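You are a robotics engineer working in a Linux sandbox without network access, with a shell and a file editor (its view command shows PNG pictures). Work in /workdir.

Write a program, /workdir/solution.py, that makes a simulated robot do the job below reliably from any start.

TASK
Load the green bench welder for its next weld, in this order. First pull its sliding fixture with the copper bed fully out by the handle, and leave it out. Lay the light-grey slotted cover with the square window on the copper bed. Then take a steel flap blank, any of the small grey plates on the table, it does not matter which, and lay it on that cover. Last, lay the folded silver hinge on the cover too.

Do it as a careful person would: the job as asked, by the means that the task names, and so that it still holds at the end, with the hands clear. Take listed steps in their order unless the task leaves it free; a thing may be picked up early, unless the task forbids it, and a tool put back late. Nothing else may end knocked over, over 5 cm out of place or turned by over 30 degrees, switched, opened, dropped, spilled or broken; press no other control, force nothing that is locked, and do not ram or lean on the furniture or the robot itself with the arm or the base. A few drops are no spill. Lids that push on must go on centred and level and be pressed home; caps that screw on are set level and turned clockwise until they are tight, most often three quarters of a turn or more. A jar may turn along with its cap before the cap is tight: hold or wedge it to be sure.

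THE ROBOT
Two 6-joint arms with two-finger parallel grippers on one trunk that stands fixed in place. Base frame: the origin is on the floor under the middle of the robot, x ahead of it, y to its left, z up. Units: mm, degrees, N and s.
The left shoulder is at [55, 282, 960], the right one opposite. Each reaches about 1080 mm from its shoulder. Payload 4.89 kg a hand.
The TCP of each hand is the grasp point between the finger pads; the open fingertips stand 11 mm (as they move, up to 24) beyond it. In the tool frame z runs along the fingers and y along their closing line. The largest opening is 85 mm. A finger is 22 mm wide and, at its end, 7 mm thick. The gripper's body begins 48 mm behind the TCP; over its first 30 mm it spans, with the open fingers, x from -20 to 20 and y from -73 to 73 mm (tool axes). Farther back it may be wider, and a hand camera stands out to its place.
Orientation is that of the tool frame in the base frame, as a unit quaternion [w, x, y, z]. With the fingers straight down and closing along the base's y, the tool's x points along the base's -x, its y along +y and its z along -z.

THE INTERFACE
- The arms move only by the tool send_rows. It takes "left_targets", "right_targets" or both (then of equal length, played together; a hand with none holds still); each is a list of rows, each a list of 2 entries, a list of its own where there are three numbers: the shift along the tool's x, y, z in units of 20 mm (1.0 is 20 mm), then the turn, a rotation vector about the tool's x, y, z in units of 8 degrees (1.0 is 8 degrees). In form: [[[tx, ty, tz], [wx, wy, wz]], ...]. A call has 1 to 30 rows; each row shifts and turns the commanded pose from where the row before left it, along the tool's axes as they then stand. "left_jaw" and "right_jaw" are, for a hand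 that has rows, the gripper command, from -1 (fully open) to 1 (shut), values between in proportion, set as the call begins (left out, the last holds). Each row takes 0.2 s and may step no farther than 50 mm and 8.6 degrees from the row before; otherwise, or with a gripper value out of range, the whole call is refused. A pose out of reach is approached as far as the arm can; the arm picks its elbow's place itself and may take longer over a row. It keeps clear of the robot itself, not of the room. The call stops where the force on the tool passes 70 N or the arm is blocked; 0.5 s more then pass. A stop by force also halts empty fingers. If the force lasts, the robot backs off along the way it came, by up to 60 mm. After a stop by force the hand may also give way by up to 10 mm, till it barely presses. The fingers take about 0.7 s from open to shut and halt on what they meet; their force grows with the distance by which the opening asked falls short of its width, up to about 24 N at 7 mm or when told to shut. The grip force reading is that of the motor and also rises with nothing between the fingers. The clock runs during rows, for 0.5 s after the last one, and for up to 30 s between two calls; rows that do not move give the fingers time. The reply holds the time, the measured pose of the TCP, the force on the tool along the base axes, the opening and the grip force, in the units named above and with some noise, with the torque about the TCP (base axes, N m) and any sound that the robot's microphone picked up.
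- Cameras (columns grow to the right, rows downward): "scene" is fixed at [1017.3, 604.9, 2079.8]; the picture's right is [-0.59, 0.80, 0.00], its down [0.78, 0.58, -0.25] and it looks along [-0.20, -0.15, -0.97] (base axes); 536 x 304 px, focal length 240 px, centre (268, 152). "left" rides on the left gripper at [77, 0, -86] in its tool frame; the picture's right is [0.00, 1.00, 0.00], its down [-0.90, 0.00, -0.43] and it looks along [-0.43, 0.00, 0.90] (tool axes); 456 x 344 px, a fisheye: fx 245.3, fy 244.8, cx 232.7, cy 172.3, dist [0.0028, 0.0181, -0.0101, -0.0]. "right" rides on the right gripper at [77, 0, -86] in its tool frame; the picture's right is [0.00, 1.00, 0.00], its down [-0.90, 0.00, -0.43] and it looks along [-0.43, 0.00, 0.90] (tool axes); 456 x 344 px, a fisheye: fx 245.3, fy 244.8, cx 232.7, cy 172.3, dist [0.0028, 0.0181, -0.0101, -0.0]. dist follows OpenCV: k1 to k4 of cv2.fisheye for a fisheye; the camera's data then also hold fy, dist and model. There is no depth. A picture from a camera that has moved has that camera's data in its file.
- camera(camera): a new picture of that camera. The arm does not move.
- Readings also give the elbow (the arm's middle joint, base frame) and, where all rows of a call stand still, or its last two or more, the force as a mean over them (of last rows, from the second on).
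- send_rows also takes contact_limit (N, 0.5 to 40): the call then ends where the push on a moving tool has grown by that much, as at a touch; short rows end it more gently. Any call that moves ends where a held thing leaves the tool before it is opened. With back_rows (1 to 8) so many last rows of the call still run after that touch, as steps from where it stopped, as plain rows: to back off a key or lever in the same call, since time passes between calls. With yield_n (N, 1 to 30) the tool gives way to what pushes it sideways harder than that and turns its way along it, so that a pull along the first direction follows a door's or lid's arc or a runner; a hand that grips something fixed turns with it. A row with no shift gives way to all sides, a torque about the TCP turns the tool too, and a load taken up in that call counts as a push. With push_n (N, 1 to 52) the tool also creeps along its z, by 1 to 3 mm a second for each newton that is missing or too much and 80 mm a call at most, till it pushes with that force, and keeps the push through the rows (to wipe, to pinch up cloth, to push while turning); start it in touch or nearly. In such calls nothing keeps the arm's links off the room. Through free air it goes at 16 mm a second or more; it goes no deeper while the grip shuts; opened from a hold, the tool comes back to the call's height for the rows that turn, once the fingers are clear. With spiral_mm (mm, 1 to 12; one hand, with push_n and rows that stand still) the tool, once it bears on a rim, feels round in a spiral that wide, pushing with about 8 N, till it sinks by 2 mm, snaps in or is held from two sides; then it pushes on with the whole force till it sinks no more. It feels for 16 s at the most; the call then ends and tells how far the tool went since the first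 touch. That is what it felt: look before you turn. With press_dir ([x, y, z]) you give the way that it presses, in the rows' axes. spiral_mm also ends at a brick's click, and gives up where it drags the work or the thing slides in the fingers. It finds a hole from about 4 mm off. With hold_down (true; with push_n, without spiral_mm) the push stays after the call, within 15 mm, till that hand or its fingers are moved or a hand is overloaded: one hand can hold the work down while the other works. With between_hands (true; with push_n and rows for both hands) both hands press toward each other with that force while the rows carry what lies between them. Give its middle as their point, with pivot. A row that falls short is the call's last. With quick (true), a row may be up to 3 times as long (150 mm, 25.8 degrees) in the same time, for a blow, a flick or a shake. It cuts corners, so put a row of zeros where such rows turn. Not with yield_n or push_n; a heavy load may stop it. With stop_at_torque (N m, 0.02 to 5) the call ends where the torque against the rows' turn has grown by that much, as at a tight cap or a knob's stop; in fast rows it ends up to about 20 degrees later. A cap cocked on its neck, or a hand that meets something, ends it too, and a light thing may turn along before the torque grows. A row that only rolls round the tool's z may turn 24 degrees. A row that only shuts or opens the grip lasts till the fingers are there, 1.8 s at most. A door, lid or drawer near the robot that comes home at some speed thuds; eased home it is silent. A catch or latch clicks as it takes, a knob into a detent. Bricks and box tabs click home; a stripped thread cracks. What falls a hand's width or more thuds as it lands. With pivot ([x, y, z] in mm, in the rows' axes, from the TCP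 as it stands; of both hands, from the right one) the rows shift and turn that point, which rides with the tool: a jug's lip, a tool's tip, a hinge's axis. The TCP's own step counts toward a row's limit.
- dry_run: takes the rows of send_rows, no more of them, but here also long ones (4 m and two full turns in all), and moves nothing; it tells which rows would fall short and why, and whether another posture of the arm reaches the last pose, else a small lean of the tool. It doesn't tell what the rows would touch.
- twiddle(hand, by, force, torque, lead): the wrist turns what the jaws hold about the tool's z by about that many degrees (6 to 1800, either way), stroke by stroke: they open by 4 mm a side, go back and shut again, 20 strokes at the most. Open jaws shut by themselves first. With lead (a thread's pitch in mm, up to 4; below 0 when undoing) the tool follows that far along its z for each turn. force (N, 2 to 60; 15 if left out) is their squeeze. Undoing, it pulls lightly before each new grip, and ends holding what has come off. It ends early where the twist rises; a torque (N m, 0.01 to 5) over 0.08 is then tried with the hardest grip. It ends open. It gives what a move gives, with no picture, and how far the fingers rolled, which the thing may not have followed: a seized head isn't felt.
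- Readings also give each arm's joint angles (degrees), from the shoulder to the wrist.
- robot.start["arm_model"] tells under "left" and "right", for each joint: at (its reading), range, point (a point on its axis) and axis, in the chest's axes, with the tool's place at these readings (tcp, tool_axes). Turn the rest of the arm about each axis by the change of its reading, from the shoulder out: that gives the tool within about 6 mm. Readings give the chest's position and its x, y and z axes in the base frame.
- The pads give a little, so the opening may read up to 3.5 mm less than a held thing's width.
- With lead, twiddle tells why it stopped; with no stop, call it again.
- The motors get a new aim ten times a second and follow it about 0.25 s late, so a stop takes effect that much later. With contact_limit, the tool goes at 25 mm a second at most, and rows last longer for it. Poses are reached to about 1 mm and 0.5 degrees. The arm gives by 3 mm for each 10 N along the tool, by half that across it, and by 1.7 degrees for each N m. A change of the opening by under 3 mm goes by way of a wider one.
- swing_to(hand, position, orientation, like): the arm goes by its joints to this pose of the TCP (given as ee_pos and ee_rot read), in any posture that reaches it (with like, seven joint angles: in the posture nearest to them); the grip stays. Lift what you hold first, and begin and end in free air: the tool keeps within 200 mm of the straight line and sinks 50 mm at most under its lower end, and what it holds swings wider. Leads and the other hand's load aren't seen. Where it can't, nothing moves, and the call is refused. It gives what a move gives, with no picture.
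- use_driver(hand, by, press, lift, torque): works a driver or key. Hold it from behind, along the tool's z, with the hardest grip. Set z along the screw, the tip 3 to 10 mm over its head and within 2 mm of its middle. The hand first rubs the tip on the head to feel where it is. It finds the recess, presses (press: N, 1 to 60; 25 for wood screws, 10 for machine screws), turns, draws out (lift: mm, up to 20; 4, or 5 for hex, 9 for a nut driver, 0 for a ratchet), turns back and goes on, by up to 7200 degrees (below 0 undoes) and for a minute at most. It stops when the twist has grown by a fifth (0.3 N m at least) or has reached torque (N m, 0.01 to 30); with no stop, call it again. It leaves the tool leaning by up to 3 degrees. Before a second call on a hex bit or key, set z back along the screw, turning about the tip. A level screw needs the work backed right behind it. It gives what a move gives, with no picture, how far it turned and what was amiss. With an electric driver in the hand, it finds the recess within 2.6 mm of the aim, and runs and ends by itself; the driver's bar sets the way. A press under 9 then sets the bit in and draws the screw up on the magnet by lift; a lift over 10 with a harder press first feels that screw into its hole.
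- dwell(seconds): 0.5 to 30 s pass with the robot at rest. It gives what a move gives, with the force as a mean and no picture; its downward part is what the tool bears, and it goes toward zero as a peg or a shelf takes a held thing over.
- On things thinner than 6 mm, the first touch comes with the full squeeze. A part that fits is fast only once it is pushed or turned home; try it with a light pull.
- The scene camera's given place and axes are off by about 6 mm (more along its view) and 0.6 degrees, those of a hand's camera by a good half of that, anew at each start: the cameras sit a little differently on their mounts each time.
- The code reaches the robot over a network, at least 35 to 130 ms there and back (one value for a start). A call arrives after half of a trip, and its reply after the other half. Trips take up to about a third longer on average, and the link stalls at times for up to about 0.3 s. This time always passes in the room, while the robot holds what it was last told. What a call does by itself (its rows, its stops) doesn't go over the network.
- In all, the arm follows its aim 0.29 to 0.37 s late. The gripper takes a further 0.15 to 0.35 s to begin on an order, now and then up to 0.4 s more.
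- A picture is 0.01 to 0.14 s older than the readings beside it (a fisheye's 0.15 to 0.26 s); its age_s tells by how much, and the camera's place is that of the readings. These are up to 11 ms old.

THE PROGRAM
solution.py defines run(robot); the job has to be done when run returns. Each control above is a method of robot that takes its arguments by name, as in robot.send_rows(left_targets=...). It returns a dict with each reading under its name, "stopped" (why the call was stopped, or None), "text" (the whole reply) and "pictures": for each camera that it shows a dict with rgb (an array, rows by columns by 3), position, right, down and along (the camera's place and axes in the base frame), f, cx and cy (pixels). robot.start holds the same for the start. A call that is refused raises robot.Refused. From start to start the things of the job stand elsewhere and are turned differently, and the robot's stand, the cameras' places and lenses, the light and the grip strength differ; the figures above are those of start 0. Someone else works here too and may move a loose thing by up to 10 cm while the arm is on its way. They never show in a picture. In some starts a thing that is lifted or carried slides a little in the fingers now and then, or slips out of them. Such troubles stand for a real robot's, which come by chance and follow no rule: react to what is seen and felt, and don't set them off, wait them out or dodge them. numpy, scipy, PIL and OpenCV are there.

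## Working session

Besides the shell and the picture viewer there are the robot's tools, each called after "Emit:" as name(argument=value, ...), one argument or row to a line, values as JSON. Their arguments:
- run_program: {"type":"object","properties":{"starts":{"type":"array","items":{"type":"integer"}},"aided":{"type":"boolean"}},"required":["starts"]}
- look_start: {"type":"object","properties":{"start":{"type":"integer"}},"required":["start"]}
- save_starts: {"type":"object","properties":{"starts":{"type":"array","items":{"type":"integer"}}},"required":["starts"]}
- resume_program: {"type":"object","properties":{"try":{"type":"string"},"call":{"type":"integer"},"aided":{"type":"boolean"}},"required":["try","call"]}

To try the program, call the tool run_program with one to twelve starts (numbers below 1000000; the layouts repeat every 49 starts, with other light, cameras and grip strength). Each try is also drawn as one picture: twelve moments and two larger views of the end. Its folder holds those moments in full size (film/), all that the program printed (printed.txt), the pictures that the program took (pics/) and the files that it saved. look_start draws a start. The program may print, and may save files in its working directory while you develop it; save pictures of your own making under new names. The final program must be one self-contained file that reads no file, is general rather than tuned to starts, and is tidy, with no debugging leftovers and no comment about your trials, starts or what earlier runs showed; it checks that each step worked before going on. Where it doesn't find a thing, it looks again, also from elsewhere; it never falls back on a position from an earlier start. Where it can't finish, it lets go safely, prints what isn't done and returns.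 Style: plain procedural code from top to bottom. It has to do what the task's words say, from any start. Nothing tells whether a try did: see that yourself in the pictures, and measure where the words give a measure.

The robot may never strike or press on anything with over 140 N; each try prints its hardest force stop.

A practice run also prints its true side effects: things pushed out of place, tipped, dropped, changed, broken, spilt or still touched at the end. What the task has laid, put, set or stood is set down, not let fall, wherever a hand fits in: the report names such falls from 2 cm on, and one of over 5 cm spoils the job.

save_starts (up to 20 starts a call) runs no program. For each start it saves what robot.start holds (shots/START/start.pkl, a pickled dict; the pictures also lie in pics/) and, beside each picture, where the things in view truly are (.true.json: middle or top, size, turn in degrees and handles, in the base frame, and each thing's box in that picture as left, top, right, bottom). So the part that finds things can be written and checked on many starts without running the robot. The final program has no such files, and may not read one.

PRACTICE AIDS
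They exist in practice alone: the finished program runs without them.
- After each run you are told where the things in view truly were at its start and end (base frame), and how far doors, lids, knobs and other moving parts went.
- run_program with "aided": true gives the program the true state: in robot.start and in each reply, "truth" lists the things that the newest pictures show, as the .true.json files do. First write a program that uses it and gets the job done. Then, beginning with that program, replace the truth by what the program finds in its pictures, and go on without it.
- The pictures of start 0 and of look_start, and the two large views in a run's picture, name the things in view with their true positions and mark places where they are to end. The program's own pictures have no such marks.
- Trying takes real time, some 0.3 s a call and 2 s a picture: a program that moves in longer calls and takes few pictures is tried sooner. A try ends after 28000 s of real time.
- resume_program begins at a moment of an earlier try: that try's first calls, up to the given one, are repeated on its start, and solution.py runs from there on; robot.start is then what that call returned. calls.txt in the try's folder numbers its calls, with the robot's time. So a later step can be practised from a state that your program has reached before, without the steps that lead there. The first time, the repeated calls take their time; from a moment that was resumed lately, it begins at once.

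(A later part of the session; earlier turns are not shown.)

```bash
cd /workdir && wc -l dev/main.py && sed -n 1,420p dev/main.py
```

```text
923 dev/main.py
"""Load the bench welder: pull its fixture out, lay the cover on the copper bed, then a flap blank and the hinge on the cover.

Lengths are in mm and angles in degrees. A pose is a 4 x 4 matrix in the base frame. A part's origin is the middle of its
underside; the fixture's origin is the middle of the copper bed, with x pointing into the welder.
"""
import cv2
import numpy as np
from numpy.linalg import inv, norm
from scipy.optimize import least_squares
from scipy.spatial.transform import Rotation

DOWN = np.diag([-1.0, 1.0, -1.0])
STILL = [[0, 0, 0], [0, 0, 0]]
SIDE = {'left': 1, 'right': -1}
SIZE = {'cover': (105, 220, 8), 'flap': (66, 74, 1), 'hinge': (22, 75, 5)}
OPENING = {'cover': 36, 'flap': 80, 'hinge': 83}    # fingers round the part
HELD = {'cover': 19, 'flap': 73.5, 'hinge': 75}     # width of the part between the fingers
SQUEEZE = {'cover': 0, 'flap': 71.7, 'hinge': 71.5}  # opening asked for; a hard squeeze rides over the thin parts
TCP_TO_CAMERA = (0, -32.5, -110.8)                  # in the camera's axes, as built
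BED_HEIGHT = 36
HANDLE = (-110, 0, -9)
STROKE = 105
FLAT = (10, 10, 0.001, 0.001, 0.001, 10)  # how free a fit leaves a pose's three shifts and three turns
PINCHED = (10, 10, 0.3, 0.05, 3, 10)
LOOSE = (10, 10, 3, 3, 3, 10)

state = {}  # robot, latest readings, table height, camera corrections, what is held
where = {}  # latest known pose of the fixture and of each part


class Trouble(Exception):
    """A step did not work out."""


# ---------------------------------------------------------------- geometry

def turn(axis, angle):
    return Rotation.from_euler(axis, angle, degrees=True).as_matrix()


def frame(position, rotation=np.eye(3)):
    pose = np.eye(4)
    pose[:3, :3], pose[:3, 3] = rotation, position
    return pose


def twist(values):
    return frame(values[:3], Rotation.from_rotvec(values[3:6], degrees=True).as_matrix())


def apply(pose, points):
    return np.asarray(points, float) @ pose[:3, :3].T + pose[:3, 3]


def raised(pose, height):
    return frame([0, 0, height]) @ pose


def rotvec(pose):
    return Rotation.from_matrix(pose[:3, :3]).as_rotvec(degrees=True)


def yaw_of(pose):
    return np.degrees(np.arctan2(-pose[0, 1], pose[1, 1]))


def levelled(pose, height):
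    return frame([*pose[:2, 3], height], turn('z', yaw_of(pose)))


def wrap(angle):
    return (angle + 180) % 360 - 180


def attitude(yaw, lean=0, roll=0):
    """Fingers down, turned by yaw; lean tips the hand about its closing line, camera side down, and roll across it."""
    return turn('z', yaw) @ turn('x', roll) @ turn('y', -lean) @ DOWN


def fingertip(opening):
    """How far the fingertips stand beyond the TCP."""
    return np.sqrt(57 ** 2 - (opening / 2 - 6) ** 2) - 32.8


def footprint(name, pose):
    """Points all over a part's underside."""
    x, y = np.meshgrid(np.linspace(-0.5, 0.5, 7) * SIZE[name][0], np.linspace(-0.5, 0.5, 13) * SIZE[name][1])
    return apply(pose, np.c_[x.ravel(), y.ravel(), 0 * x.ravel()])


def gap(points, box):
    """Level distance of each point from a box, which is (pose of the middle of its top, half length, half width)."""
    local = apply(inv(box[0]), points)[..., :2]
    return norm(np.maximum(np.abs(local) - box[1:], 0), axis=-1)


def part_boxes(but=None):
    return [(where[name] @ frame([0, 0, z]), x / 2, y / 2) for name, (x, y, z) in SIZE.items()
            if name != but and name in where]


def fixture_boxes(fixture):
    return [(fixture @ frame([60, 0, -1]), 130, 128), (fixture @ frame([-92, 0, -4]), 23, 52)]


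def welder_boxes():
    return [(where['welder'] @ frame([120, 0, -5]), 200, 150), (where['welder'] @ frame([150, 0, 400]), 195, 330)]


# ---------------------------------------------------------------- edge models

def edge(start, end, z, sign=0, spacing=3.0):
    """Points (x, y, z, normal x, normal y, sign) along an edge; sign 1 means brighter on the normal's side, 0 unknown."""
    start, end = np.array(start, float), np.array(end, float)
    count = max(1, round(norm(end - start) / spacing))
    along = (end - start) / norm(end - start)
    return [[*(start + (end - start) * (i + 0.5) / count), z, along[1], -along[0], sign] for i in range(count)]


def rectangle(x0, x1, y0, y1, z, sign=0, corner=0, spacing=3.0):
    """The four edges, normals outward, without the corners."""
    return (edge((x0 + corner, y0), (x1 - corner, y0), z, sign, spacing)
            + edge((x1, y0 + corner), (x1, y1 - corner), z, sign, spacing)
            + edge((x1 - corner, y1), (x0 + corner, y1), z, sign, spacing)
            + edge((x0, y1 - corner), (x0, y0 + corner), z, sign, spacing))


def hole(x, y, z, radius):
    angles = np.radians(np.arange(0, 360, 45))
    return [[x + radius * np.cos(a), y + radius * np.sin(a), z, np.cos(a), np.sin(a), 1] for a in angles]


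def edge_models():
    cover = rectangle(-51.8, 51.8, -109.5, 109.5, 7, 0, 12, 4) + rectangle(-33.7, 33.7, -78.3, -1.3, 8, 1, 4)
    cover += hole(-26, -93.5, 8, 3.7)
    for x in (np.arange(10) - 4.5) * 7.62:
        for y in (25, 53, 81):
            cover += rectangle(x - 1.1, x + 1.1, y - 9.8, y + 9.8, 8, 1, spacing=7)
    flap = rectangle(-33, 33, -37, 37, 1, 0, 2, 2)
    hinge = rectangle(-11, 7, -37.5, 37.5, 5, 0, 1, 2.5) + edge((11, -37), (11, 37), 3, 0, 5)
    for y in (-26, 0, 26):
        hinge += hole(-3.3, y, 5, 2)
    fixture = edge((-70, -128), (-70, 128), -5) + edge((-55.5, -66), (-55.5, 66), -4) + edge((55.5, -66), (55.5, 66), 0)
    for side in (-1, 1):
        fixture += edge((-66, 130 * side), (60, 130 * side), -5)
        fixture += edge((-54, 113 * side), (-36, 113 * side), 0) + edge((36, 113 * side), (54, 113 * side), 0)
        fixture += rectangle(-30, 30, 117.3 * side - 5.6, 117.3 * side + 5.6, 4, 0, 2)
        for end in (-1, 1):
            fixture += rectangle(59.8 * side - 5.7, 59.8 * side + 5.7, 85 * end - 14.2, 85 * end + 14.2, 4, 0, 2)
    return {'cover': np.array(cover), 'flap': np.array(flap), 'hinge': np.array(hinge), 'fixture': np.array(fixture)}


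EDGES = edge_models()
PLAIN = {'cover': np.array([[x, y] for x in (-45, -41, 41, 45) for y in range(-95, 96, 5)]),  # points with no edge
         'flap': np.array([[x, y] for x in range(-30, 31, 2) for y in range(-34, 35, 2)]),
         'hinge': np.array([[x, y] for x in range(-7, 4, 2) for y in (-33, -20, -16, -12, -8, 8, 12, 16, 20, 33)]),
         'fixture': np.zeros((0, 2))}


# ---------------------------------------------------------------- arm motion

def reading(hand, name):
    return state['reply'][hand + '_' + name]


def tool(hand):
    w, x, y, z = reading(hand, 'ee_rot')
    return frame(reading(hand, 'ee_pos'), Rotation.from_quat([x, y, z, w]).as_matrix())


def arm(hand, pose):
    """For a tool pose: the reach to spare, the last joint's angle and the heading of the arm."""
    wrist = apply(pose, [0, 0, -242]) - state['chest'] - [60, 420 * SIDE[hand], 0]
    heading = np.arctan2(wrist[1], wrist[0]) + np.arcsin(134 * SIDE[hand] / max(norm(wrist[:2]), 134))
    across = np.array([-np.sin(heading), np.cos(heading), 0])
    link = np.cross(pose[:3, 2], across)
    forearm_end = wrist - 100 * link / norm(link)
    spare = 817 - norm(forearm_end - across * (forearm_end @ across))
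    return spare, np.degrees(np.arctan2(across @ pose[:3, 0], across @ pose[:3, 1])), np.degrees(heading)


def in_reach(hand, pose, margin=8):
    spare, roll, _ = arm(hand, pose)
    return spare > margin and abs(roll) < 160


def coordinates(hand, pose):
    """Position, yaw and lean of a tool pose, with the yaw counted the way the wrist has to turn."""
    _, roll, heading = arm(hand, pose)
    upright = pose[:3, :3] @ DOWN
    _, _, z, w = Rotation.from_matrix(upright).as_quat()
    yaw = heading - roll + wrap(np.degrees(2 * np.arctan2(z, w)) - heading + roll)
    return np.r_[pose[:3, 3], yaw, rotvec(turn('z', -yaw) @ upright)[:2]]


def path(hand, start, end, step=40.0):
    """Poses on the straight way from start to end; a part held level stays level."""
    first, last = coordinates(hand, start), coordinates(hand, end)
    count = int(max(norm(last[:3] - first[:3]) / step, norm(last[3:] - first[3:]) / max(step / 5.2, 2))) + 1
    return [frame(c[:3], turn('z', c[3]) @ twist([0, 0, 0, c[4], c[5], 0])[:3, :3] @ DOWN)
            for c in np.linspace(first, last, count + 1)[1:]]


def send(hand, rows, opening=None, **limits):
    """Plays the rows; returns why they stopped short, or None."""
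    if opening is not None:
        limits[hand + '_jaw'] = 1 - 2 * opening / 85
    for first in range(0, len(rows), 30):
        state['reply'] = state['robot'].send_rows(**{hand + '_targets': rows[first:first + 30]}, **limits)
        if state['reply']['stopped']:
            return state['reply']['stopped']
    return None


def play(hand, poses, opening=None, **limits):
    steps = [inv(a) @ b for a, b in zip([tool(hand)] + poses, poses)]
    return send(hand, [[(s[:3, 3] / 20).tolist(), (rotvec(s) / 8).tolist()] for s in steps] + [STILL], opening, **limits)


def follow(hand, poses, opening=None):
    """Moves through free air, where any stop is a trouble."""
    stopped = play(hand, poses, opening)
    if stopped:
        raise Trouble(stopped)


def settle(hand, target, within=0.8):
    """Brings the tool exactly to a pose nearby."""
    for _ in range(3):
        follow(hand, path(hand, tool(hand), target, 15))
        error = inv(tool(hand)) @ target
        if norm(error[:3, 3]) < within and norm(rotvec(error)) < within / 2:
            break


def feel(hand, shift, force):
    """Moves slowly until the tool touches something; returns whether it did."""
    start = tool(hand)
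    stopped = play(hand, path(hand, start, frame(shift) @ start, 2), contact_limit=force)
    return stopped is not None


def travel(hand, target, opening=85):
    """Takes the empty hand to a pose over everything on the table, with the other hand out of its way."""
    other = 'left' if hand == 'right' else 'right'
    if tool(other)[1, 3] * SIDE[other] < 480:
        park(other)
    start, poses = tool(hand), []
    stops = [start, target]
    if norm(target[:2, 3] - start[:2, 3]) > 15 or norm(rotvec(inv(start) @ target)) > 10:
        stops[1:1] = [raised(pose, max(0, state['table'] + 105 - pose[2, 3])) for pose in stops]
    for first, last in zip(stops, stops[1:]):
        poses += path(hand, first, last)
    follow(hand, poses, opening)


def park(hand):
    start = tool(hand)
    above = raised(start, max(0, state['table'] + 105 - start[2, 3]))
    aside = frame([540, 520 * SIDE[hand], state['table'] + 230], attitude(0))
    follow(hand, path(hand, start, above) + path(hand, above, aside))


# ---------------------------------------------------------------- pictures

def camera_pose(pic):
    return pic['given'] @ state['correction'][pic['hand']]


def project(pic, points):
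    """Pixels of base-frame points in a fisheye picture."""
    x, y, z = np.moveaxis(apply(inv(camera_pose(pic)), points), -1, 0)
    radius = np.hypot(x, y) + 1e-9
    angle = np.arctan2(radius, z)
    scale = angle * np.polyval([*pic['dist'][::-1], 1], angle ** 2) / radius
    return np.stack([x * scale, y * scale], -1) * pic['focal'] + pic['centre']


def rays(pic, pixels):
    """Directions, in the camera's axes, in which the pixels look."""
    plane = (pixels - pic['centre']) / pic['focal']
    radius = norm(plane, axis=-1, keepdims=True) + 1e-9
    angle = radius
    for _ in range(8):
        angle = radius / np.polyval([*pic['dist'][::-1], 1], angle ** 2)
    return np.concatenate([plane / radius * np.sin(angle), np.cos(angle)], -1)


def sample(pic, points):
    """The picture's values at a grid of base-frame points, and which of them are in plain view."""
    pixels = project(pic, points).astype(np.float32)
    return (cv2.remap(pic['image'], pixels, None, cv2.INTER_CUBIC, borderMode=cv2.BORDER_REPLICATE),
            cv2.remap(pic['clear'], pixels, None, cv2.INTER_NEAREST) > 0)


def picture(hand):
    """A hand camera's picture as log brightness and two colour differences, with the gripper masked out."""
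    shot = state['robot'].camera(camera=hand)['pictures'][hand]
    axes = Rotation.from_matrix(np.array([shot['right'], shot['down'], shot['along']]).T).as_matrix()
    opponent = np.array([[1 / 3, 1 / 3, 1 / 3], [1, 0, -1], [-0.5, 1, -0.5]], np.float32)
    pic = {'hand': hand, 'given': frame(tool(hand)[:3, 3], axes) @ frame(TCP_TO_CAMERA), 'dist': list(shot['dist']),
           'focal': np.array([shot['f'], shot['fy']]), 'centre': np.array([shot['cx'], shot['cy']]),
           'image': np.log(shot['rgb'].astype(np.float32) + 20) @ opponent.T}
    clear = np.zeros(shot['rgb'].shape[:2], np.uint8)
    clear[2:-20, 4:-4] = 1
    half = reading(hand, 'grip_width') / 2
    tip = fingertip(2 * half)
    for side in (-1, 1):
        pad = [[x, side * y, z] for x in (-12, 12) for y in (half - 0.5, half + 9) for z in (tip + 0.5, tip - 38)]
        links = [[x, side * y, z] for x in (-20, 20)
                 for y, z in ((half + 2, tip - 44), (half + 20, tip - 40), (75, -55), (75, -80), (10, -80))]
        for solid in (pad, links):
            pixels = project(pic, apply(tool(hand), solid)).astype(np.int32)
            cv2.fillConvexPoly(clear, cv2.convexHull(pixels), 0)
    pic['clear'] = cv2.erode(clear, np.ones((5, 5), np.uint8))
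    return pic


def look(hand, point, rotation, distance):
    """A picture with the point well ahead of the fingers, from as near that distance as the arm reaches."""
    pose = frame(point, rotation) @ frame(np.array([-77, 0, 86]) - distance * np.array([-0.3, 0, 0.954]))
    while arm(hand, pose)[0] < 15:
        heading = np.radians(arm(hand, pose)[2])
        pose = frame([-10 * np.cos(heading), -10 * np.sin(heading), 0]) @ pose
    travel(hand, pose)
    return picture(hand)


def plane_grid(pose, half, step):
    x, y = np.meshgrid(np.arange(-half[0], half[0], step), np.arange(-half[1], half[1], step))
    return apply(pose, np.stack([x, y, 0 * x], -1))


# ---------------------------------------------------------------- camera calibration

def grain_matches(pics, centre, reach):
    """Patches of the table's grain seen in two pictures, as rows of (picture, picture, pixel, pixel)."""
    step, half = 0.9, 18
    span = int(reach / step)
    grid = plane_grid(frame([*centre, state['table']]), (130, 150), step)
    grains, usable, matches = [], [], []
    for pic in pics:
        image, clear = sample(pic, grid)
        grain = cv2.GaussianBlur(image[..., 0], (0, 0), 1.2) - cv2.GaussianBlur(image[..., 0], (0, 0), 6)
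        grains.append(np.clip(grain, -0.05, 0.05))
        usable.append(cv2.erode((clear & (np.abs(grain) < 0.2)).astype(np.uint8), np.ones((2 * half + 1,) * 2, np.uint8)))
    border = half + span
    for i in range(len(pics)):
        for j in range(i + 1, len(pics)):
            for v in range(border, grid.shape[0] - border, 24):
                for u in range(border, grid.shape[1] - border, 24):
                    if not (usable[i][v, u] and usable[j][v, u]):
                        continue
                    score = cv2.matchTemplate(grains[j][v - border:v + border + 1, u - border:u + border + 1],
                                              grains[i][v - half:v + half + 1, u - half:u + half + 1], cv2.TM_CCOEFF_NORMED)
                    _, best, _, (a, b) = cv2.minMaxLoc(score)
                    if best > 0.6 and 0 < min(a, b) and max(a, b) < 2 * span:
                        shift = np.array([a + peak(*score[b, a - 1:a + 2]) - span, b + peak(*score[b - 1:b + 2, a]) - span, 0])
                        matches.append([i, j, *project(pics[i], grid[v, u]), *project(pics[j], grid[v, u] + shift * step)])
    return np.array(matches).reshape(-1, 6)


def peak(before, top, after):
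    """Where, between three samples, their parabola peaks."""
    return np.clip(0.5 * (before - after) / np.minimum(before - 2 * top + after, -1e-9), -0.5, 0.5)


def grain_errors(values, cameras, directions):
    """How far apart the two sightings of each patch fall on the table, for a camera correction and a table height."""
    poses = cameras @ twist(values)
    along = np.einsum('...ij,...j->...i', poses[..., :3, :3], directions)
    hits = poses[..., :2, 3] + along[..., :2] * (values[6] - poses[..., 2:3, 3]) / along[..., 2:]
    return (hits[:, 0] - hits[:, 1]).ravel()


def solve_mount(hand, pics, centre):
    """Finds how the camera really sits on the hand, and the table's height; returns whether the views agree."""
    values = np.r_[np.zeros(6), state['table']]
    for reach in (16, 4):
        matches = grain_matches(pics, centre, reach)
        if len(matches) < 100:
            return False
        cameras = np.array([pic['given'] for pic in pics])[matches[:, :2].astype(int)]
        directions = rays(pics[0], matches[:, 2:].reshape(-1, 2, 2))
        for loss in ('soft_l1', 'cauchy'):
            values = least_squares(grain_errors, values, loss=loss, f_scale=0.4, args=(cameras, directions)).x
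        state['correction'][hand], state['table'] = twist(values), values[6]
    return np.median(np.abs(grain_errors(values, cameras, directions))) < 0.5


def calibrate(hand, wide):
    """Looks at one stretch of table from many sides and distances, in addition to the wide pictures."""
    centre, pics = (750, 230 * SIDE[hand]), list(wide)
    for extra in (0, 25):
        for yaw, lean, distance in ((0, 0, 300), (-70, 0, 200), (-70, 25, 170), (0, 28, 220), (0, 0, 170),
                                    (90, 28, 170), (90, 5, 220)):
            rotation = attitude(-SIDE[hand] * (yaw + extra), lean)
            pics.append(look(hand, [*centre, state['table']], rotation, distance + extra))
        if solve_mount(hand, pics, centre):
            return
    raise Trouble('the %s camera could not be calibrated' % hand)


# ---------------------------------------------------------------- matching models to pictures

def edge_field(pics, grid):
    """The edges on a plane, averaged over the pictures: direction (a doubled angle), clearness, and whether in view."""
    total, count = np.zeros((*grid.shape[:2], 4)), np.zeros((*grid.shape[:2], 1))
    for pic in pics:
        image, clear = sample(pic, grid)
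        down, right = np.gradient(cv2.GaussianBlur(image, (0, 0), 0.8), axis=(0, 1))
        field = ((right + 1j * down) ** 2).sum(-1)
        field /= np.abs(field) + 0.03 ** 2
        weight = (clear / norm(grid - camera_pose(pic)[:3, 3], axis=-1) ** 4)[..., None]
        total += weight * np.dstack([field.real, field.imag, np.abs(field), clear])
        count += weight
    return (total / (count + 1e-30)).astype(np.float32)


def template(name, edges, yaw, step, radius):
```

```bash
cd /workdir && sed -n 420,1000p dev/main.py
```

```text
def template(name, edges, yaw, step, radius):
    """The weights with which the layers of an edge field count for a thing turned by yaw."""
    spin = np.exp(1j * np.radians(yaw))
    normals = ((edges[:, 3] + 1j * edges[:, 4]) * spin) ** 2
    weights = np.zeros((2 * radius + 1, 2 * radius + 1, 4), np.float32)
    layers = (edges, normals.real), (edges, normals.imag), (PLAIN[name], -1), (edges, 1)
    for layer, (points, values) in enumerate(layers):
        cells = np.rint((points[:, 0] + 1j * points[:, 1]) * spin / step) + radius * (1 + 1j)
        np.add.at(weights[..., layer], (cells.imag.astype(int), cells.real.astype(int)), values / max(len(points), 1))
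    return weights


def search(name, pics, middle, half, step, yaws, barred=(), before=()):
    """The best match for a thing in the plane of middle, within half of it and outside the barred boxes, and its pose.

    A match is 1 where all edges in view are clear and the plain faces show none. Edges that the pictures from before
    show too do not count.
    """
    level = np.median(EDGES[name][:, 2])
    edges = EDGES[name][np.abs(EDGES[name][:, 2] - level) < 4]
    radius = int(norm(edges[:, :2], axis=1).max() / step) + 2
    grid = plane_grid(middle @ frame([0, 0, level]), np.add(half, radius * step), step)
    field = edge_field(pics, grid)
    field[..., :2] -= edge_field(before, grid)[..., :2]
    places = grid[radius:-radius, radius:-radius]
    allowed = np.ones(places.shape[:2], bool)
    for box in barred:
        allowed &= gap(places, box) > 0
    best, pose = -np.inf, None
    for yaw in yaws:
        weights = template(name, edges, yaw, step, radius)
        in_view = cv2.matchTemplate(field[..., 3], weights[..., 3], cv2.TM_CCORR)
        match = cv2.matchTemplate(field[..., :3], weights[..., :3], cv2.TM_CCORR) / np.maximum(in_view, 0.6)
        match[~allowed] = -1
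        row, column = np.unravel_index(match.argmax(), match.shape)
        if match[row, column] > best:
            best = match[row, column]
            pose = frame(places[row, column], middle[:3, :3] @ turn('z', yaw)) @ frame([0, 0, -level])
    return best, pose


def sight_edges(name, pose, pic, span):
    """Looks across each model edge in view for the nearest clear one in the picture.

    Returns the model points, the normals of the planes through the camera and the edges found (scaled to pixels),
    the points' offsets from these planes, and the edges' strengths.
    """
    edges, eye = EDGES[name], camera_pose(pic)[:3, 3]
    points, normals = apply(pose, edges[:, :3]), edges[:, 3:5] @ pose[:3, :2].T
    offsets = np.linspace(-span, span, 2 * int(span / 0.25) + 1)
    image, clear = sample(pic, points[:, None] + offsets[:, None] * normals[:, None])
    slope = np.gradient(cv2.GaussianBlur(image, (0, 1), 1.5, sigmaY=0.01), offsets, axis=1)
    strength = np.where(edges[:, 5:] > 0, slope[..., 0], norm(slope, axis=-1))
    top = (strength[:, 1:-1] >= strength[:, :-2]) & (strength[:, 1:-1] > strength[:, 2:])
    index = 1 + (top * np.tanh(strength[:, 1:-1] / 0.1) * (1 - 0.6 * (offsets[1:-1] / span) ** 2)).argmax(1)
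    rows = np.arange(len(edges))
    found = offsets[index] + peak(*(strength[rows, index + k] for k in (-1, 0, 1))) * (offsets[1] - offsets[0])
    planes = np.cross(points + found[:, None] * normals - eye, np.cross(pose[:3, 2], normals))
    planes *= pic['focal'][0] / (norm(planes, axis=1) * norm(points - eye, axis=1))[:, None]
    strength = strength[rows, index] * top[rows, index - 1]
    seen = clear.all(1)
    return points[seen], planes[seen], (planes * (points - eye)).sum(1)[seen], strength[seen]


def fit(name, pose, pics, freedom):
    """Refines a pose so that the model's edges lie on the pictures'."""
    guess, freedom = pose, np.array(freedom, float)
    for span in (3, 2.5, 2, 2, 2):
        found = [sight_edges(name, pose, pic, span) for pic in pics]
        points, planes, errors, strength = map(np.concatenate, zip(*found))
        planes = planes @ pose[:3, :3]
        jacobian = np.c_[planes, np.radians(np.cross(apply(inv(pose), points), planes))]
        drift = inv(guess) @ pose
        drift, change = np.r_[drift[:3, 3], rotvec(drift)], np.zeros(6)
        for scale in (span, span / 2, span / 3, span / 3):
            weights = np.clip(strength / 0.04, 0, 1) / (1 + ((errors + jacobian @ change) / scale) ** 2)
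            change = -np.linalg.solve(jacobian.T * weights @ jacobian + np.diag(freedom ** -2),
                                      jacobian.T * weights @ errors + drift / freedom ** 2)
        pose = pose @ twist(change)
    return pose


def confirm(name, pics, candidates, freedom, least, before=()):
    """The best of the search results, refined, or None if its match is below the least."""
    pose = fit(name, max(candidates, key=lambda found: found[0])[1], pics, freedom)
    return pose if search(name, pics, pose, (2, 2), 1.0, [0], before=before)[0] > least else None


def measure(name, pics, guesses, freedom=FLAT, half=(14, 14)):
    """The pose of a thing that should be near one of the guesses, or None if it is not there."""
    yaws = np.arange(-8, 9, 1 if name in ('cover', 'fixture') else 2)
    candidates = [search(name, pics, guess, half, 1.0, yaws) for guess in guesses]
    return confirm(name, pics, candidates, freedom, {'cover': 0.35, 'flap': 0.15, 'hinge': 0.3, 'fixture': 0.55}[name])


def spot(name, pics, planes, half, freedom=FLAT, barred=(), before=()):
    """The pose of a part that lies, turned any way, in one of the planes, or None."""
    step, yaws = (2.0, np.arange(0, 360, 3)) if name == 'cover' else (1.5, np.arange(0, 360, 5))
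    candidates = [search(name, pics, plane, half, step, yaws, barred, before) for plane in planes]
    return confirm(name, pics, candidates, freedom, 0.22 if before else 0.36, before)


# ---------------------------------------------------------------- finding things

def survey(hand, yaw=0):
    """Pictures of the hand's half of the working area, from high up."""
    return [look(hand, [x, y, state['table']], attitude(yaw, lean), 330)
            for y in ((450, 200) if hand == 'left' else (-20, -290)) for x, lean in ((640, 0), (880, 20))]


def view_fixture():
    """Pictures of the fixture from the front and from the side."""
    fixture = where['fixture']
    return [look('right', apply(fixture, point), fixture[:3, :3] @ rotation, 220)
            for point, rotation in (([0, 0, 0], attitude(0, 28)), ([-20, 0, 0], attitude(75, 25, -15)))]


def measure_fixture(pics, half=(14, 14)):
    pose = measure('fixture', pics, [where['fixture']], LOOSE, half)
    if pose is None:
        raise Trouble('the fixture is not where it was expected')
    where['fixture'] = levelled(pose, pose[2, 3])


def spot_on_table(name, pics, middle=None):
    """Searches the table in front of the welder, or only the part of it round the middle."""
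    barred = [(where['welder'] @ frame([150, 0, 0]), 300, 700)] + fixture_boxes(where['fixture'])[:1]
    if name != 'cover' and 'cover' in where:
        barred += part_boxes()[:1]
    half = (190, 540) if middle is None else (150, 150)
    middle = apply(where['welder'], [-340, 80, 0]) if middle is None else middle
    return spot(name, pics, [frame([*middle[:2], state['table']])], half, barred=barred)


def spot_at_fixture(name, middle):
    """Searches what has changed on and beside the fixture since it was last seen in order."""
    pics, bed = view_fixture(), where['fixture'][2, 3]
    heights = [state['table'], bed, bed + 4] if name == 'cover' else [state['table'], bed - 4, bed + SIZE['cover'][2]]
    pose = spot(name, pics, [frame([*middle[:2], z]) for z in heights], (90, 90), LOOSE, before=state['in order'])
    if pose is not None:
        for height in heights:
            if np.abs(footprint(name, pose)[:, 2] - height).max() < 3:
                return fit(name, levelled(pose, height), pics, FLAT)
    return pose


def sightings(name):
    """Looks for a part again and again: round where it last was, from several sides, then all over the table."""
    if name in where:
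        last = where[name][:3, 3]
        if state['in order'] and gap(last, fixture_boxes(where['fixture'])[0]) < 90:
            yield spot_at_fixture(name, last)
        hand = 'left' if last[1] > 120 else 'right'
        for yaw in (0, -50 * SIDE[hand]):
            yield spot_on_table(name, [look(hand, [*last[:2], state['table']], attitude(yaw, 15), 320)], last)
    for yaw in (0, 40):
        yield spot_on_table(name, survey('left', yaw) + survey('right', yaw))


def seek(name):
    for pose in sightings(name):
        if pose is not None:
            where[name] = pose
            state['lost'].discard(name)
            return
    raise Trouble('the %s was not found' % name)


def find_everything():
    """Calibrates the hand cameras and finds the welder's fixture and the three parts."""
    pics = []
    for hand in SIDE:
        wide = survey(hand)
        calibrate(hand, wide)
        pics += wide
    in_reach_ahead = frame([1020, 0, state['table'] + BED_HEIGHT])
    pose = confirm('fixture', pics, [search('fixture', pics, in_reach_ahead, (150, 300), 2.0, np.arange(-20, 21, 2))],
                   FLAT, 0.4)
    if pose is None:
        return False
    where['fixture'] = pose
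    measure_fixture(view_fixture(), (14, 50))
    where['welder'] = where['fixture']
    for name in SIZE:
        pose = spot_on_table(name, pics)
        if pose is None:
            state['lost'].add(name)
        else:
            where[name] = pose
    return True


# ---------------------------------------------------------------- planning grips

def grip_at(name, x, y, yaw, lean, roll=0):
    """The tool's pose in the part's frame, with the lowest edge of the fingertips at (x, y) on the part's underside."""
    return frame([x, y, 0], attitude(yaw, lean, roll)) @ frame([-11 if lean else 0, 0, -fingertip(HELD[name])])


def grips(name, final):
    """Ways to hold a part, best first. The final ones serve for laying it on the fixture."""
    if name == 'cover':
        leaning = [grip_at(name, 43, -10, -90, lean) for lean in (25, 30)]
        upright = [grip_at(name, x, -18, yaw, 0) for yaw in (-90, 90) for x in (43, -43)]
        others = [grip_at(name, x, y, yaw, 25) for y, yaw in ((-10, -90), (-24, 90)) for x in (43, -43)]
        return leaning if final else upright + others
    leaning = [grip_at(name, 0, 0, yaw, lean) for lean in (25, 30) for yaw in (0, 180)]
    return leaning if final or name == 'flap' else leaning + [grip_at(name, 0, 0, yaw, 0) for yaw in (0, 180)]


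def hand_fits(name, pose):
    """Whether the hand, opened for the part, is clear of everything else at that pose."""
    half = OPENING[name] / 2
    tip = fingertip(OPENING[name])
    points = [[x, side * y, z] for side in (-1, 1) for x in (-11, 0, 11)
              for y, z in ((half, tip), (half + 8, tip), (half + 10, tip - 20), (half + 24, tip - 38), (73, -48))]
    points = apply(pose, points + [[x, y, -80] for x in (55, 95) for y in (-22, 22)])
    return not any(((gap(points, box) < 3) & (points[:, 2] < box[0][2, 3] + 2)).any() for box in obstacles(name, pose))


def obstacles(name, pose):
    """What stands higher than the surface that the fingertips work on."""
    surface = apply(pose, [0, 0, fingertip(HELD[name])])[2] - 6
    boxes = part_boxes(but=name) + fixture_boxes(where['fixture']) + welder_boxes()
    return [box for box in boxes if surface < state['table'] + 10 or box[0][2, 3] > surface + 12]


def workable(hand, name, pose):
    return in_reach(hand, raised(pose, 15)) and hand_fits(name, pose)


def plan(name, hands, goals, final):
    """The first hand, grip and goal with which the part can be both taken and laid down, or None."""
    ways = [(hand, grip) for grip in grips(name, final) for hand in hands if workable(hand, name, where[name] @ grip)]
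    for goal in goals:
        for hand, grip in ways:
            if workable(hand, name, goal @ grip):
                return hand, grip, goal
    return None


def fixture_out():
    return where['welder'] @ frame([-STROKE, 0, 0])


def free_spots(name):
    """Places on the table, nearest first, clear of the fixture's way, where the right hand can take the part for good."""
    boxes = part_boxes(but=name) + fixture_boxes(fixture_out())
    height = state['table'] - where['welder'][2, 3]
    spots = [where['welder'] @ frame([x, y, height], turn('z', yaw))
             for x in range(-390, -239, 25) for y in range(-300, 321, 40) for yaw in ([180] if name == 'cover' else [0, 180])]
    spots.sort(key=lambda pose: norm(pose[:2, 3] - where[name][:2, 3]))
    return [pose for pose in spots if all(gap(footprint(name, pose), box).min() > 35 for box in boxes)
            and any(in_reach('right', pose @ grip, 50) for grip in grips(name, True)[:2])]


def goals_on_fixture(name):
    """Where a part is to be laid, best first; the later ones ask less reach."""
    if name == 'cover':
        near_edge = frame([-SIZE[name][0] / 2, 0, 0])
        return [where['fixture'] @ near_edge @ frame([0, 0, 0], turn('y', -tilt)) @ inv(near_edge)
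                @ frame([0, 0, 0], turn('z', 180)) for tilt in (0, 4, 7, 10, 13)]
    top = where['cover'] @ frame([0, 0, SIZE['cover'][2]])
    if name == 'flap':
        return [top @ frame([-13, y, 0], turn('z', yaw)) for y in (44, 56, 66) for yaw in (0, 180)]
    spots = [(x, y, 0) for x in (36, 40, -36) for y in (44, 60, -40)] + [(0, -93, 90), (0, 94, 90)]
    goals = [top @ frame([x, y, 0], turn('z', yaw + flip)) for x, y, yaw in spots for flip in (0, 180)]
    return [goal for goal in goals if gap(footprint(name, goal), part_boxes()[1]).min() > 3]


# ---------------------------------------------------------------- handling parts

def holding(hand, name):
    return abs(reading(hand, 'grip_width') - HELD[name]) < 3.5 and reading(hand, 'grasp_force') > 1.2


def see_in_hand(hand, name, grip):
    """The grip as it really is. A sag is left out of it, as the part flattens when it is laid down."""
    pinch = frame(apply(grip, [0, 0, fingertip(HELD[name])]) * [1, 1, 0])
    expected = tool(hand) @ inv(grip)
    sags = [expected @ pinch @ twist([0, 0, 0, *(angle * grip[:3, 1])]) @ inv(pinch) for angle in (0, -4, 4, -8, 8)]
    pose = None
    if holding(hand, name):
        pose = measure(name, [picture(hand)], sags, LOOSE if name == 'cover' else PINCHED)
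    if pose is None:
        raise Trouble('the %s is not in the fingers as it should be' % name)
    slip = inv(expected) @ pose @ pinch
    return pinch @ inv(levelled(slip, slip[2, 3])) @ grip


def take(hand, name, grip):
    """Grips the part and lifts it a little. Returns the true grip, or None if the part lies elsewhere than planned."""
    planned = where[name]
    for height, opening in ((70, 85), (20, OPENING[name])):
        travel(hand, raised(where[name] @ grip, height), opening)
        pose = measure(name, [picture(hand)], [where[name]])
        if pose is None:
            state['lost'].add(name)
            raise Trouble('the %s is not where it was' % name)
        where[name] = pose
        if norm(pose[:3, 3] - planned[:3, 3]) > 8:
            return None
    target = where[name] @ grip
    settle(hand, raised(target, 10))
    state['held'] = hand, name
    feel(hand, [0, 0, -17], 4)
    if tool(hand)[2, 3] > target[2, 3] + 2.5:
        raise Trouble('the fingers did not get down beside the %s' % name)
    if name == 'cover':
        follow(hand, [raised(tool(hand), 2)])
    send(hand, [STILL] * 4, SQUEEZE[name])
    if not holding(hand, name):
        raise Trouble('the fingers missed the %s' % name)
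    follow(hand, path(hand, tool(hand), raised(tool(hand), 16), 4))
    return see_in_hand(hand, name, grip)


def carry(hand, name, grip, goal):
    """Carries the part to above its goal: low over the table, rising where it nears the fixture."""
    start, boxes, poses = tool(hand), fixture_boxes(where['fixture']) + welder_boxes()[:1], []
    for pose in [start] + path(hand, start, goal @ grip, 20):
        underside = footprint(name, pose @ inv(grip))
        distance = min(gap(underside, box).min() for box in boxes)
        height = max(state['table'] + 22, where['fixture'][2, 3] + 24 - max(0, distance - 25))
        poses.append(raised(pose, height - underside[:, 2].min()))
    follow(hand, path(hand, start, poses[0], 10) + poses[1:])


def lay(hand, name, grip, goal):
    """Lines the part up just over its goal, lowers it until it bears and lets go."""
    within = 0.5 if name == 'cover' and goal[2, 3] > state['table'] + 10 else 1.5
    for _ in range(4):
        settle(hand, raised(goal @ grip, 10), within)
        grip = see_in_hand(hand, name, grip)
        error = inv(goal) @ raised(tool(hand), -10) @ inv(grip)
        if norm(error[:2, 3]) < within and abs(yaw_of(error)) < within ** 2:
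            break
    if not feel(hand, [0, 0, -18], 3):
        raise Trouble('the %s did not come to rest' % name)
    where[name] = tool(hand) @ inv(grip)
    let_go(hand, name)


def let_go(hand, name):
    send(hand, [STILL] * 3, OPENING[name] + 2)
    state['held'] = None
    follow(hand, path(hand, tool(hand), raised(tool(hand), 30), 10))


def put_down():
    """After a trouble: sets down whatever is still held, right where the hand is, and counts that part as lost."""
    if state['held']:
        hand, name = state['held']
        where[name] = frame(tool(hand)[:3, 3])
        state['lost'].add(name)
        if holding(hand, name):
            feel(hand, [0, 0, state['table'] - tool(hand)[2, 3]], 4)
        else:
            play(hand, path(hand, tool(hand), raised(tool(hand), 10), 5))
        let_go(hand, name)


def move_part(name, hand, grip, goal):
    """Takes the part to the goal; returns False if the move has to be planned anew."""
    grip = take(hand, name, grip)
    if grip is None:
        return False
    carry(hand, name, grip, goal)
    lay(hand, name, grip, goal)
    return True


def set_aside(name):
    """Moves the part to a free spot on the table."""
    way = plan(name, ['right', 'left'], free_spots(name), False)
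    if way is None:
        state['lost'].add(name)
        raise Trouble('no hand can get at the %s' % name)
    if move_part(name, *way):
        where[name] = levelled(where[name], state['table'])


# ---------------------------------------------------------------- the steps of the job

def in_the_way(name):
    return any(gap(footprint(name, where[name]), box).min() < 22 for box in fixture_boxes(fixture_out()))


def clear_the_way():
    """Moves parts that the fixture would cover when it comes out."""
    for name in SIZE:
        if name in state['lost']:
            seek(name)
        if in_the_way(name):
            set_aside(name)
    return not any(in_the_way(name) for name in SIZE)


def pull_fixture():
    """Pulls the fixture out by its handle until it stops; returns whether it is seen to be out."""
    grasp = where['fixture'] @ frame(HANDLE, attitude(90, 0, -35)) @ frame([0, 0, -13])
    travel('right', grasp @ frame([0, 0, -45]), 28)
    settle('right', grasp @ frame([0, 0, -30]))
    at_stop = False
    if not play('right', path('right', tool('right'), grasp, 4), contact_limit=10):
        send('right', [STILL] * 3, 0)
        if 5 < reading('right', 'grip_width') < 14:
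            start = tool('right')
            at_stop = feel('right', -(STROKE + 15) * where['fixture'][:3, 0], 12)
            where['fixture'] = where['fixture'] @ frame([-norm(tool('right')[:2, 3] - start[:2, 3]), 0, 0])
    send('right', [STILL] * 3, 28)
    follow('right', path('right', tool('right'), tool('right') @ frame([0, 0, -45]), 15))
    state['in order'] = view_fixture()
    measure_fixture(state['in order'], (STROKE, 14))
    return at_stop and fixture_is_out()


def fixture_is_out():
    return apply(inv(where['welder']), where['fixture'][:3, 3])[0] < 2.5 - STROKE


def lies_right(name):
    """Whether the cover is down in its nest, or a small part flat on the cover."""
    if name == 'cover':
        points = apply(inv(where['fixture']), footprint(name, where[name]))
        return (np.abs(points).max(0) < [56, 114, 2.5]).all()
    points = apply(inv(where['cover']), footprint(name, where[name])) - [0, 0, SIZE['cover'][2]]
    return (np.abs(points).max(0) < [55, 112, 3]).all()


def check(name, pics):
    """Measures a part where it was laid; returns whether it lies right."""
    if name == 'cover':
        pose = measure(name, pics, [levelled(where[name], where['fixture'][2, 3])], LOOSE)
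    else:
        pose = measure(name, pics, [levelled(where[name], where['cover'][2, 3] + SIZE['cover'][2])])
    if pose is None:
        state['lost'].add(name)
        return False
    where[name] = pose
    if not lies_right(name):
        return False
    where[name] = levelled(pose, pose[2, 3])
    return True


def load(name):
    """One go at laying the part on the fixture; returns whether it is seen to lie there."""
    if name in state['lost']:
        seek(name)
    if not lies_right(name):
        way = plan(name, ['right'], goals_on_fixture(name), True)
        if way is None:
            set_aside(name)
        if way is None or not move_part(name, *way):
            return False
    pics = view_fixture()
    if not check(name, pics):
        return False
    state['in order'] = pics
    return True


def still_in_order():
    """Looks over the whole load once more, and pulls again if the fixture has crept back."""
    pics = view_fixture()
    measure_fixture(pics)
    return all(check(name, pics) for name in SIZE) and (fixture_is_out() or pull_fixture())


def clear_hands():
    for hand in SIDE:
        park(hand)
    return True


def persist(step, *arguments):
    """Repeats a step until it reports success; returns whether it did."""
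    for _ in range(8):
        try:
            put_down()
            if step(*arguments):
                return True
        except (Trouble, state['robot'].Refused) as trouble:
            print('Trying again:', trouble)
    return False


def run(robot):
    state.update({'robot': robot, 'reply': robot.start, 'chest': np.array(robot.start['chest position']),
                  'table': 750.0, 'correction': {hand: np.eye(4) for hand in SIDE},
                  'held': None, 'lost': set(), 'in order': []})
    where.clear()
    steps = [('find the welder', find_everything),
             ('clear the way of the fixture', clear_the_way),
             ('pull the fixture out', pull_fixture),
             ('lay the cover on the copper bed', load, 'cover'),
             ('lay a flap blank on the cover', load, 'flap'),
             ('lay the hinge on the cover', load, 'hinge'),
             ('confirm that everything still lies right', still_in_order)]
    while steps and persist(*steps[0][1:]):
        steps.pop(0)
    persist(clear_hands)
    print('Not done: ' + '; '.join(step[0] for step in steps) if steps else 'The welder is loaded.')
```

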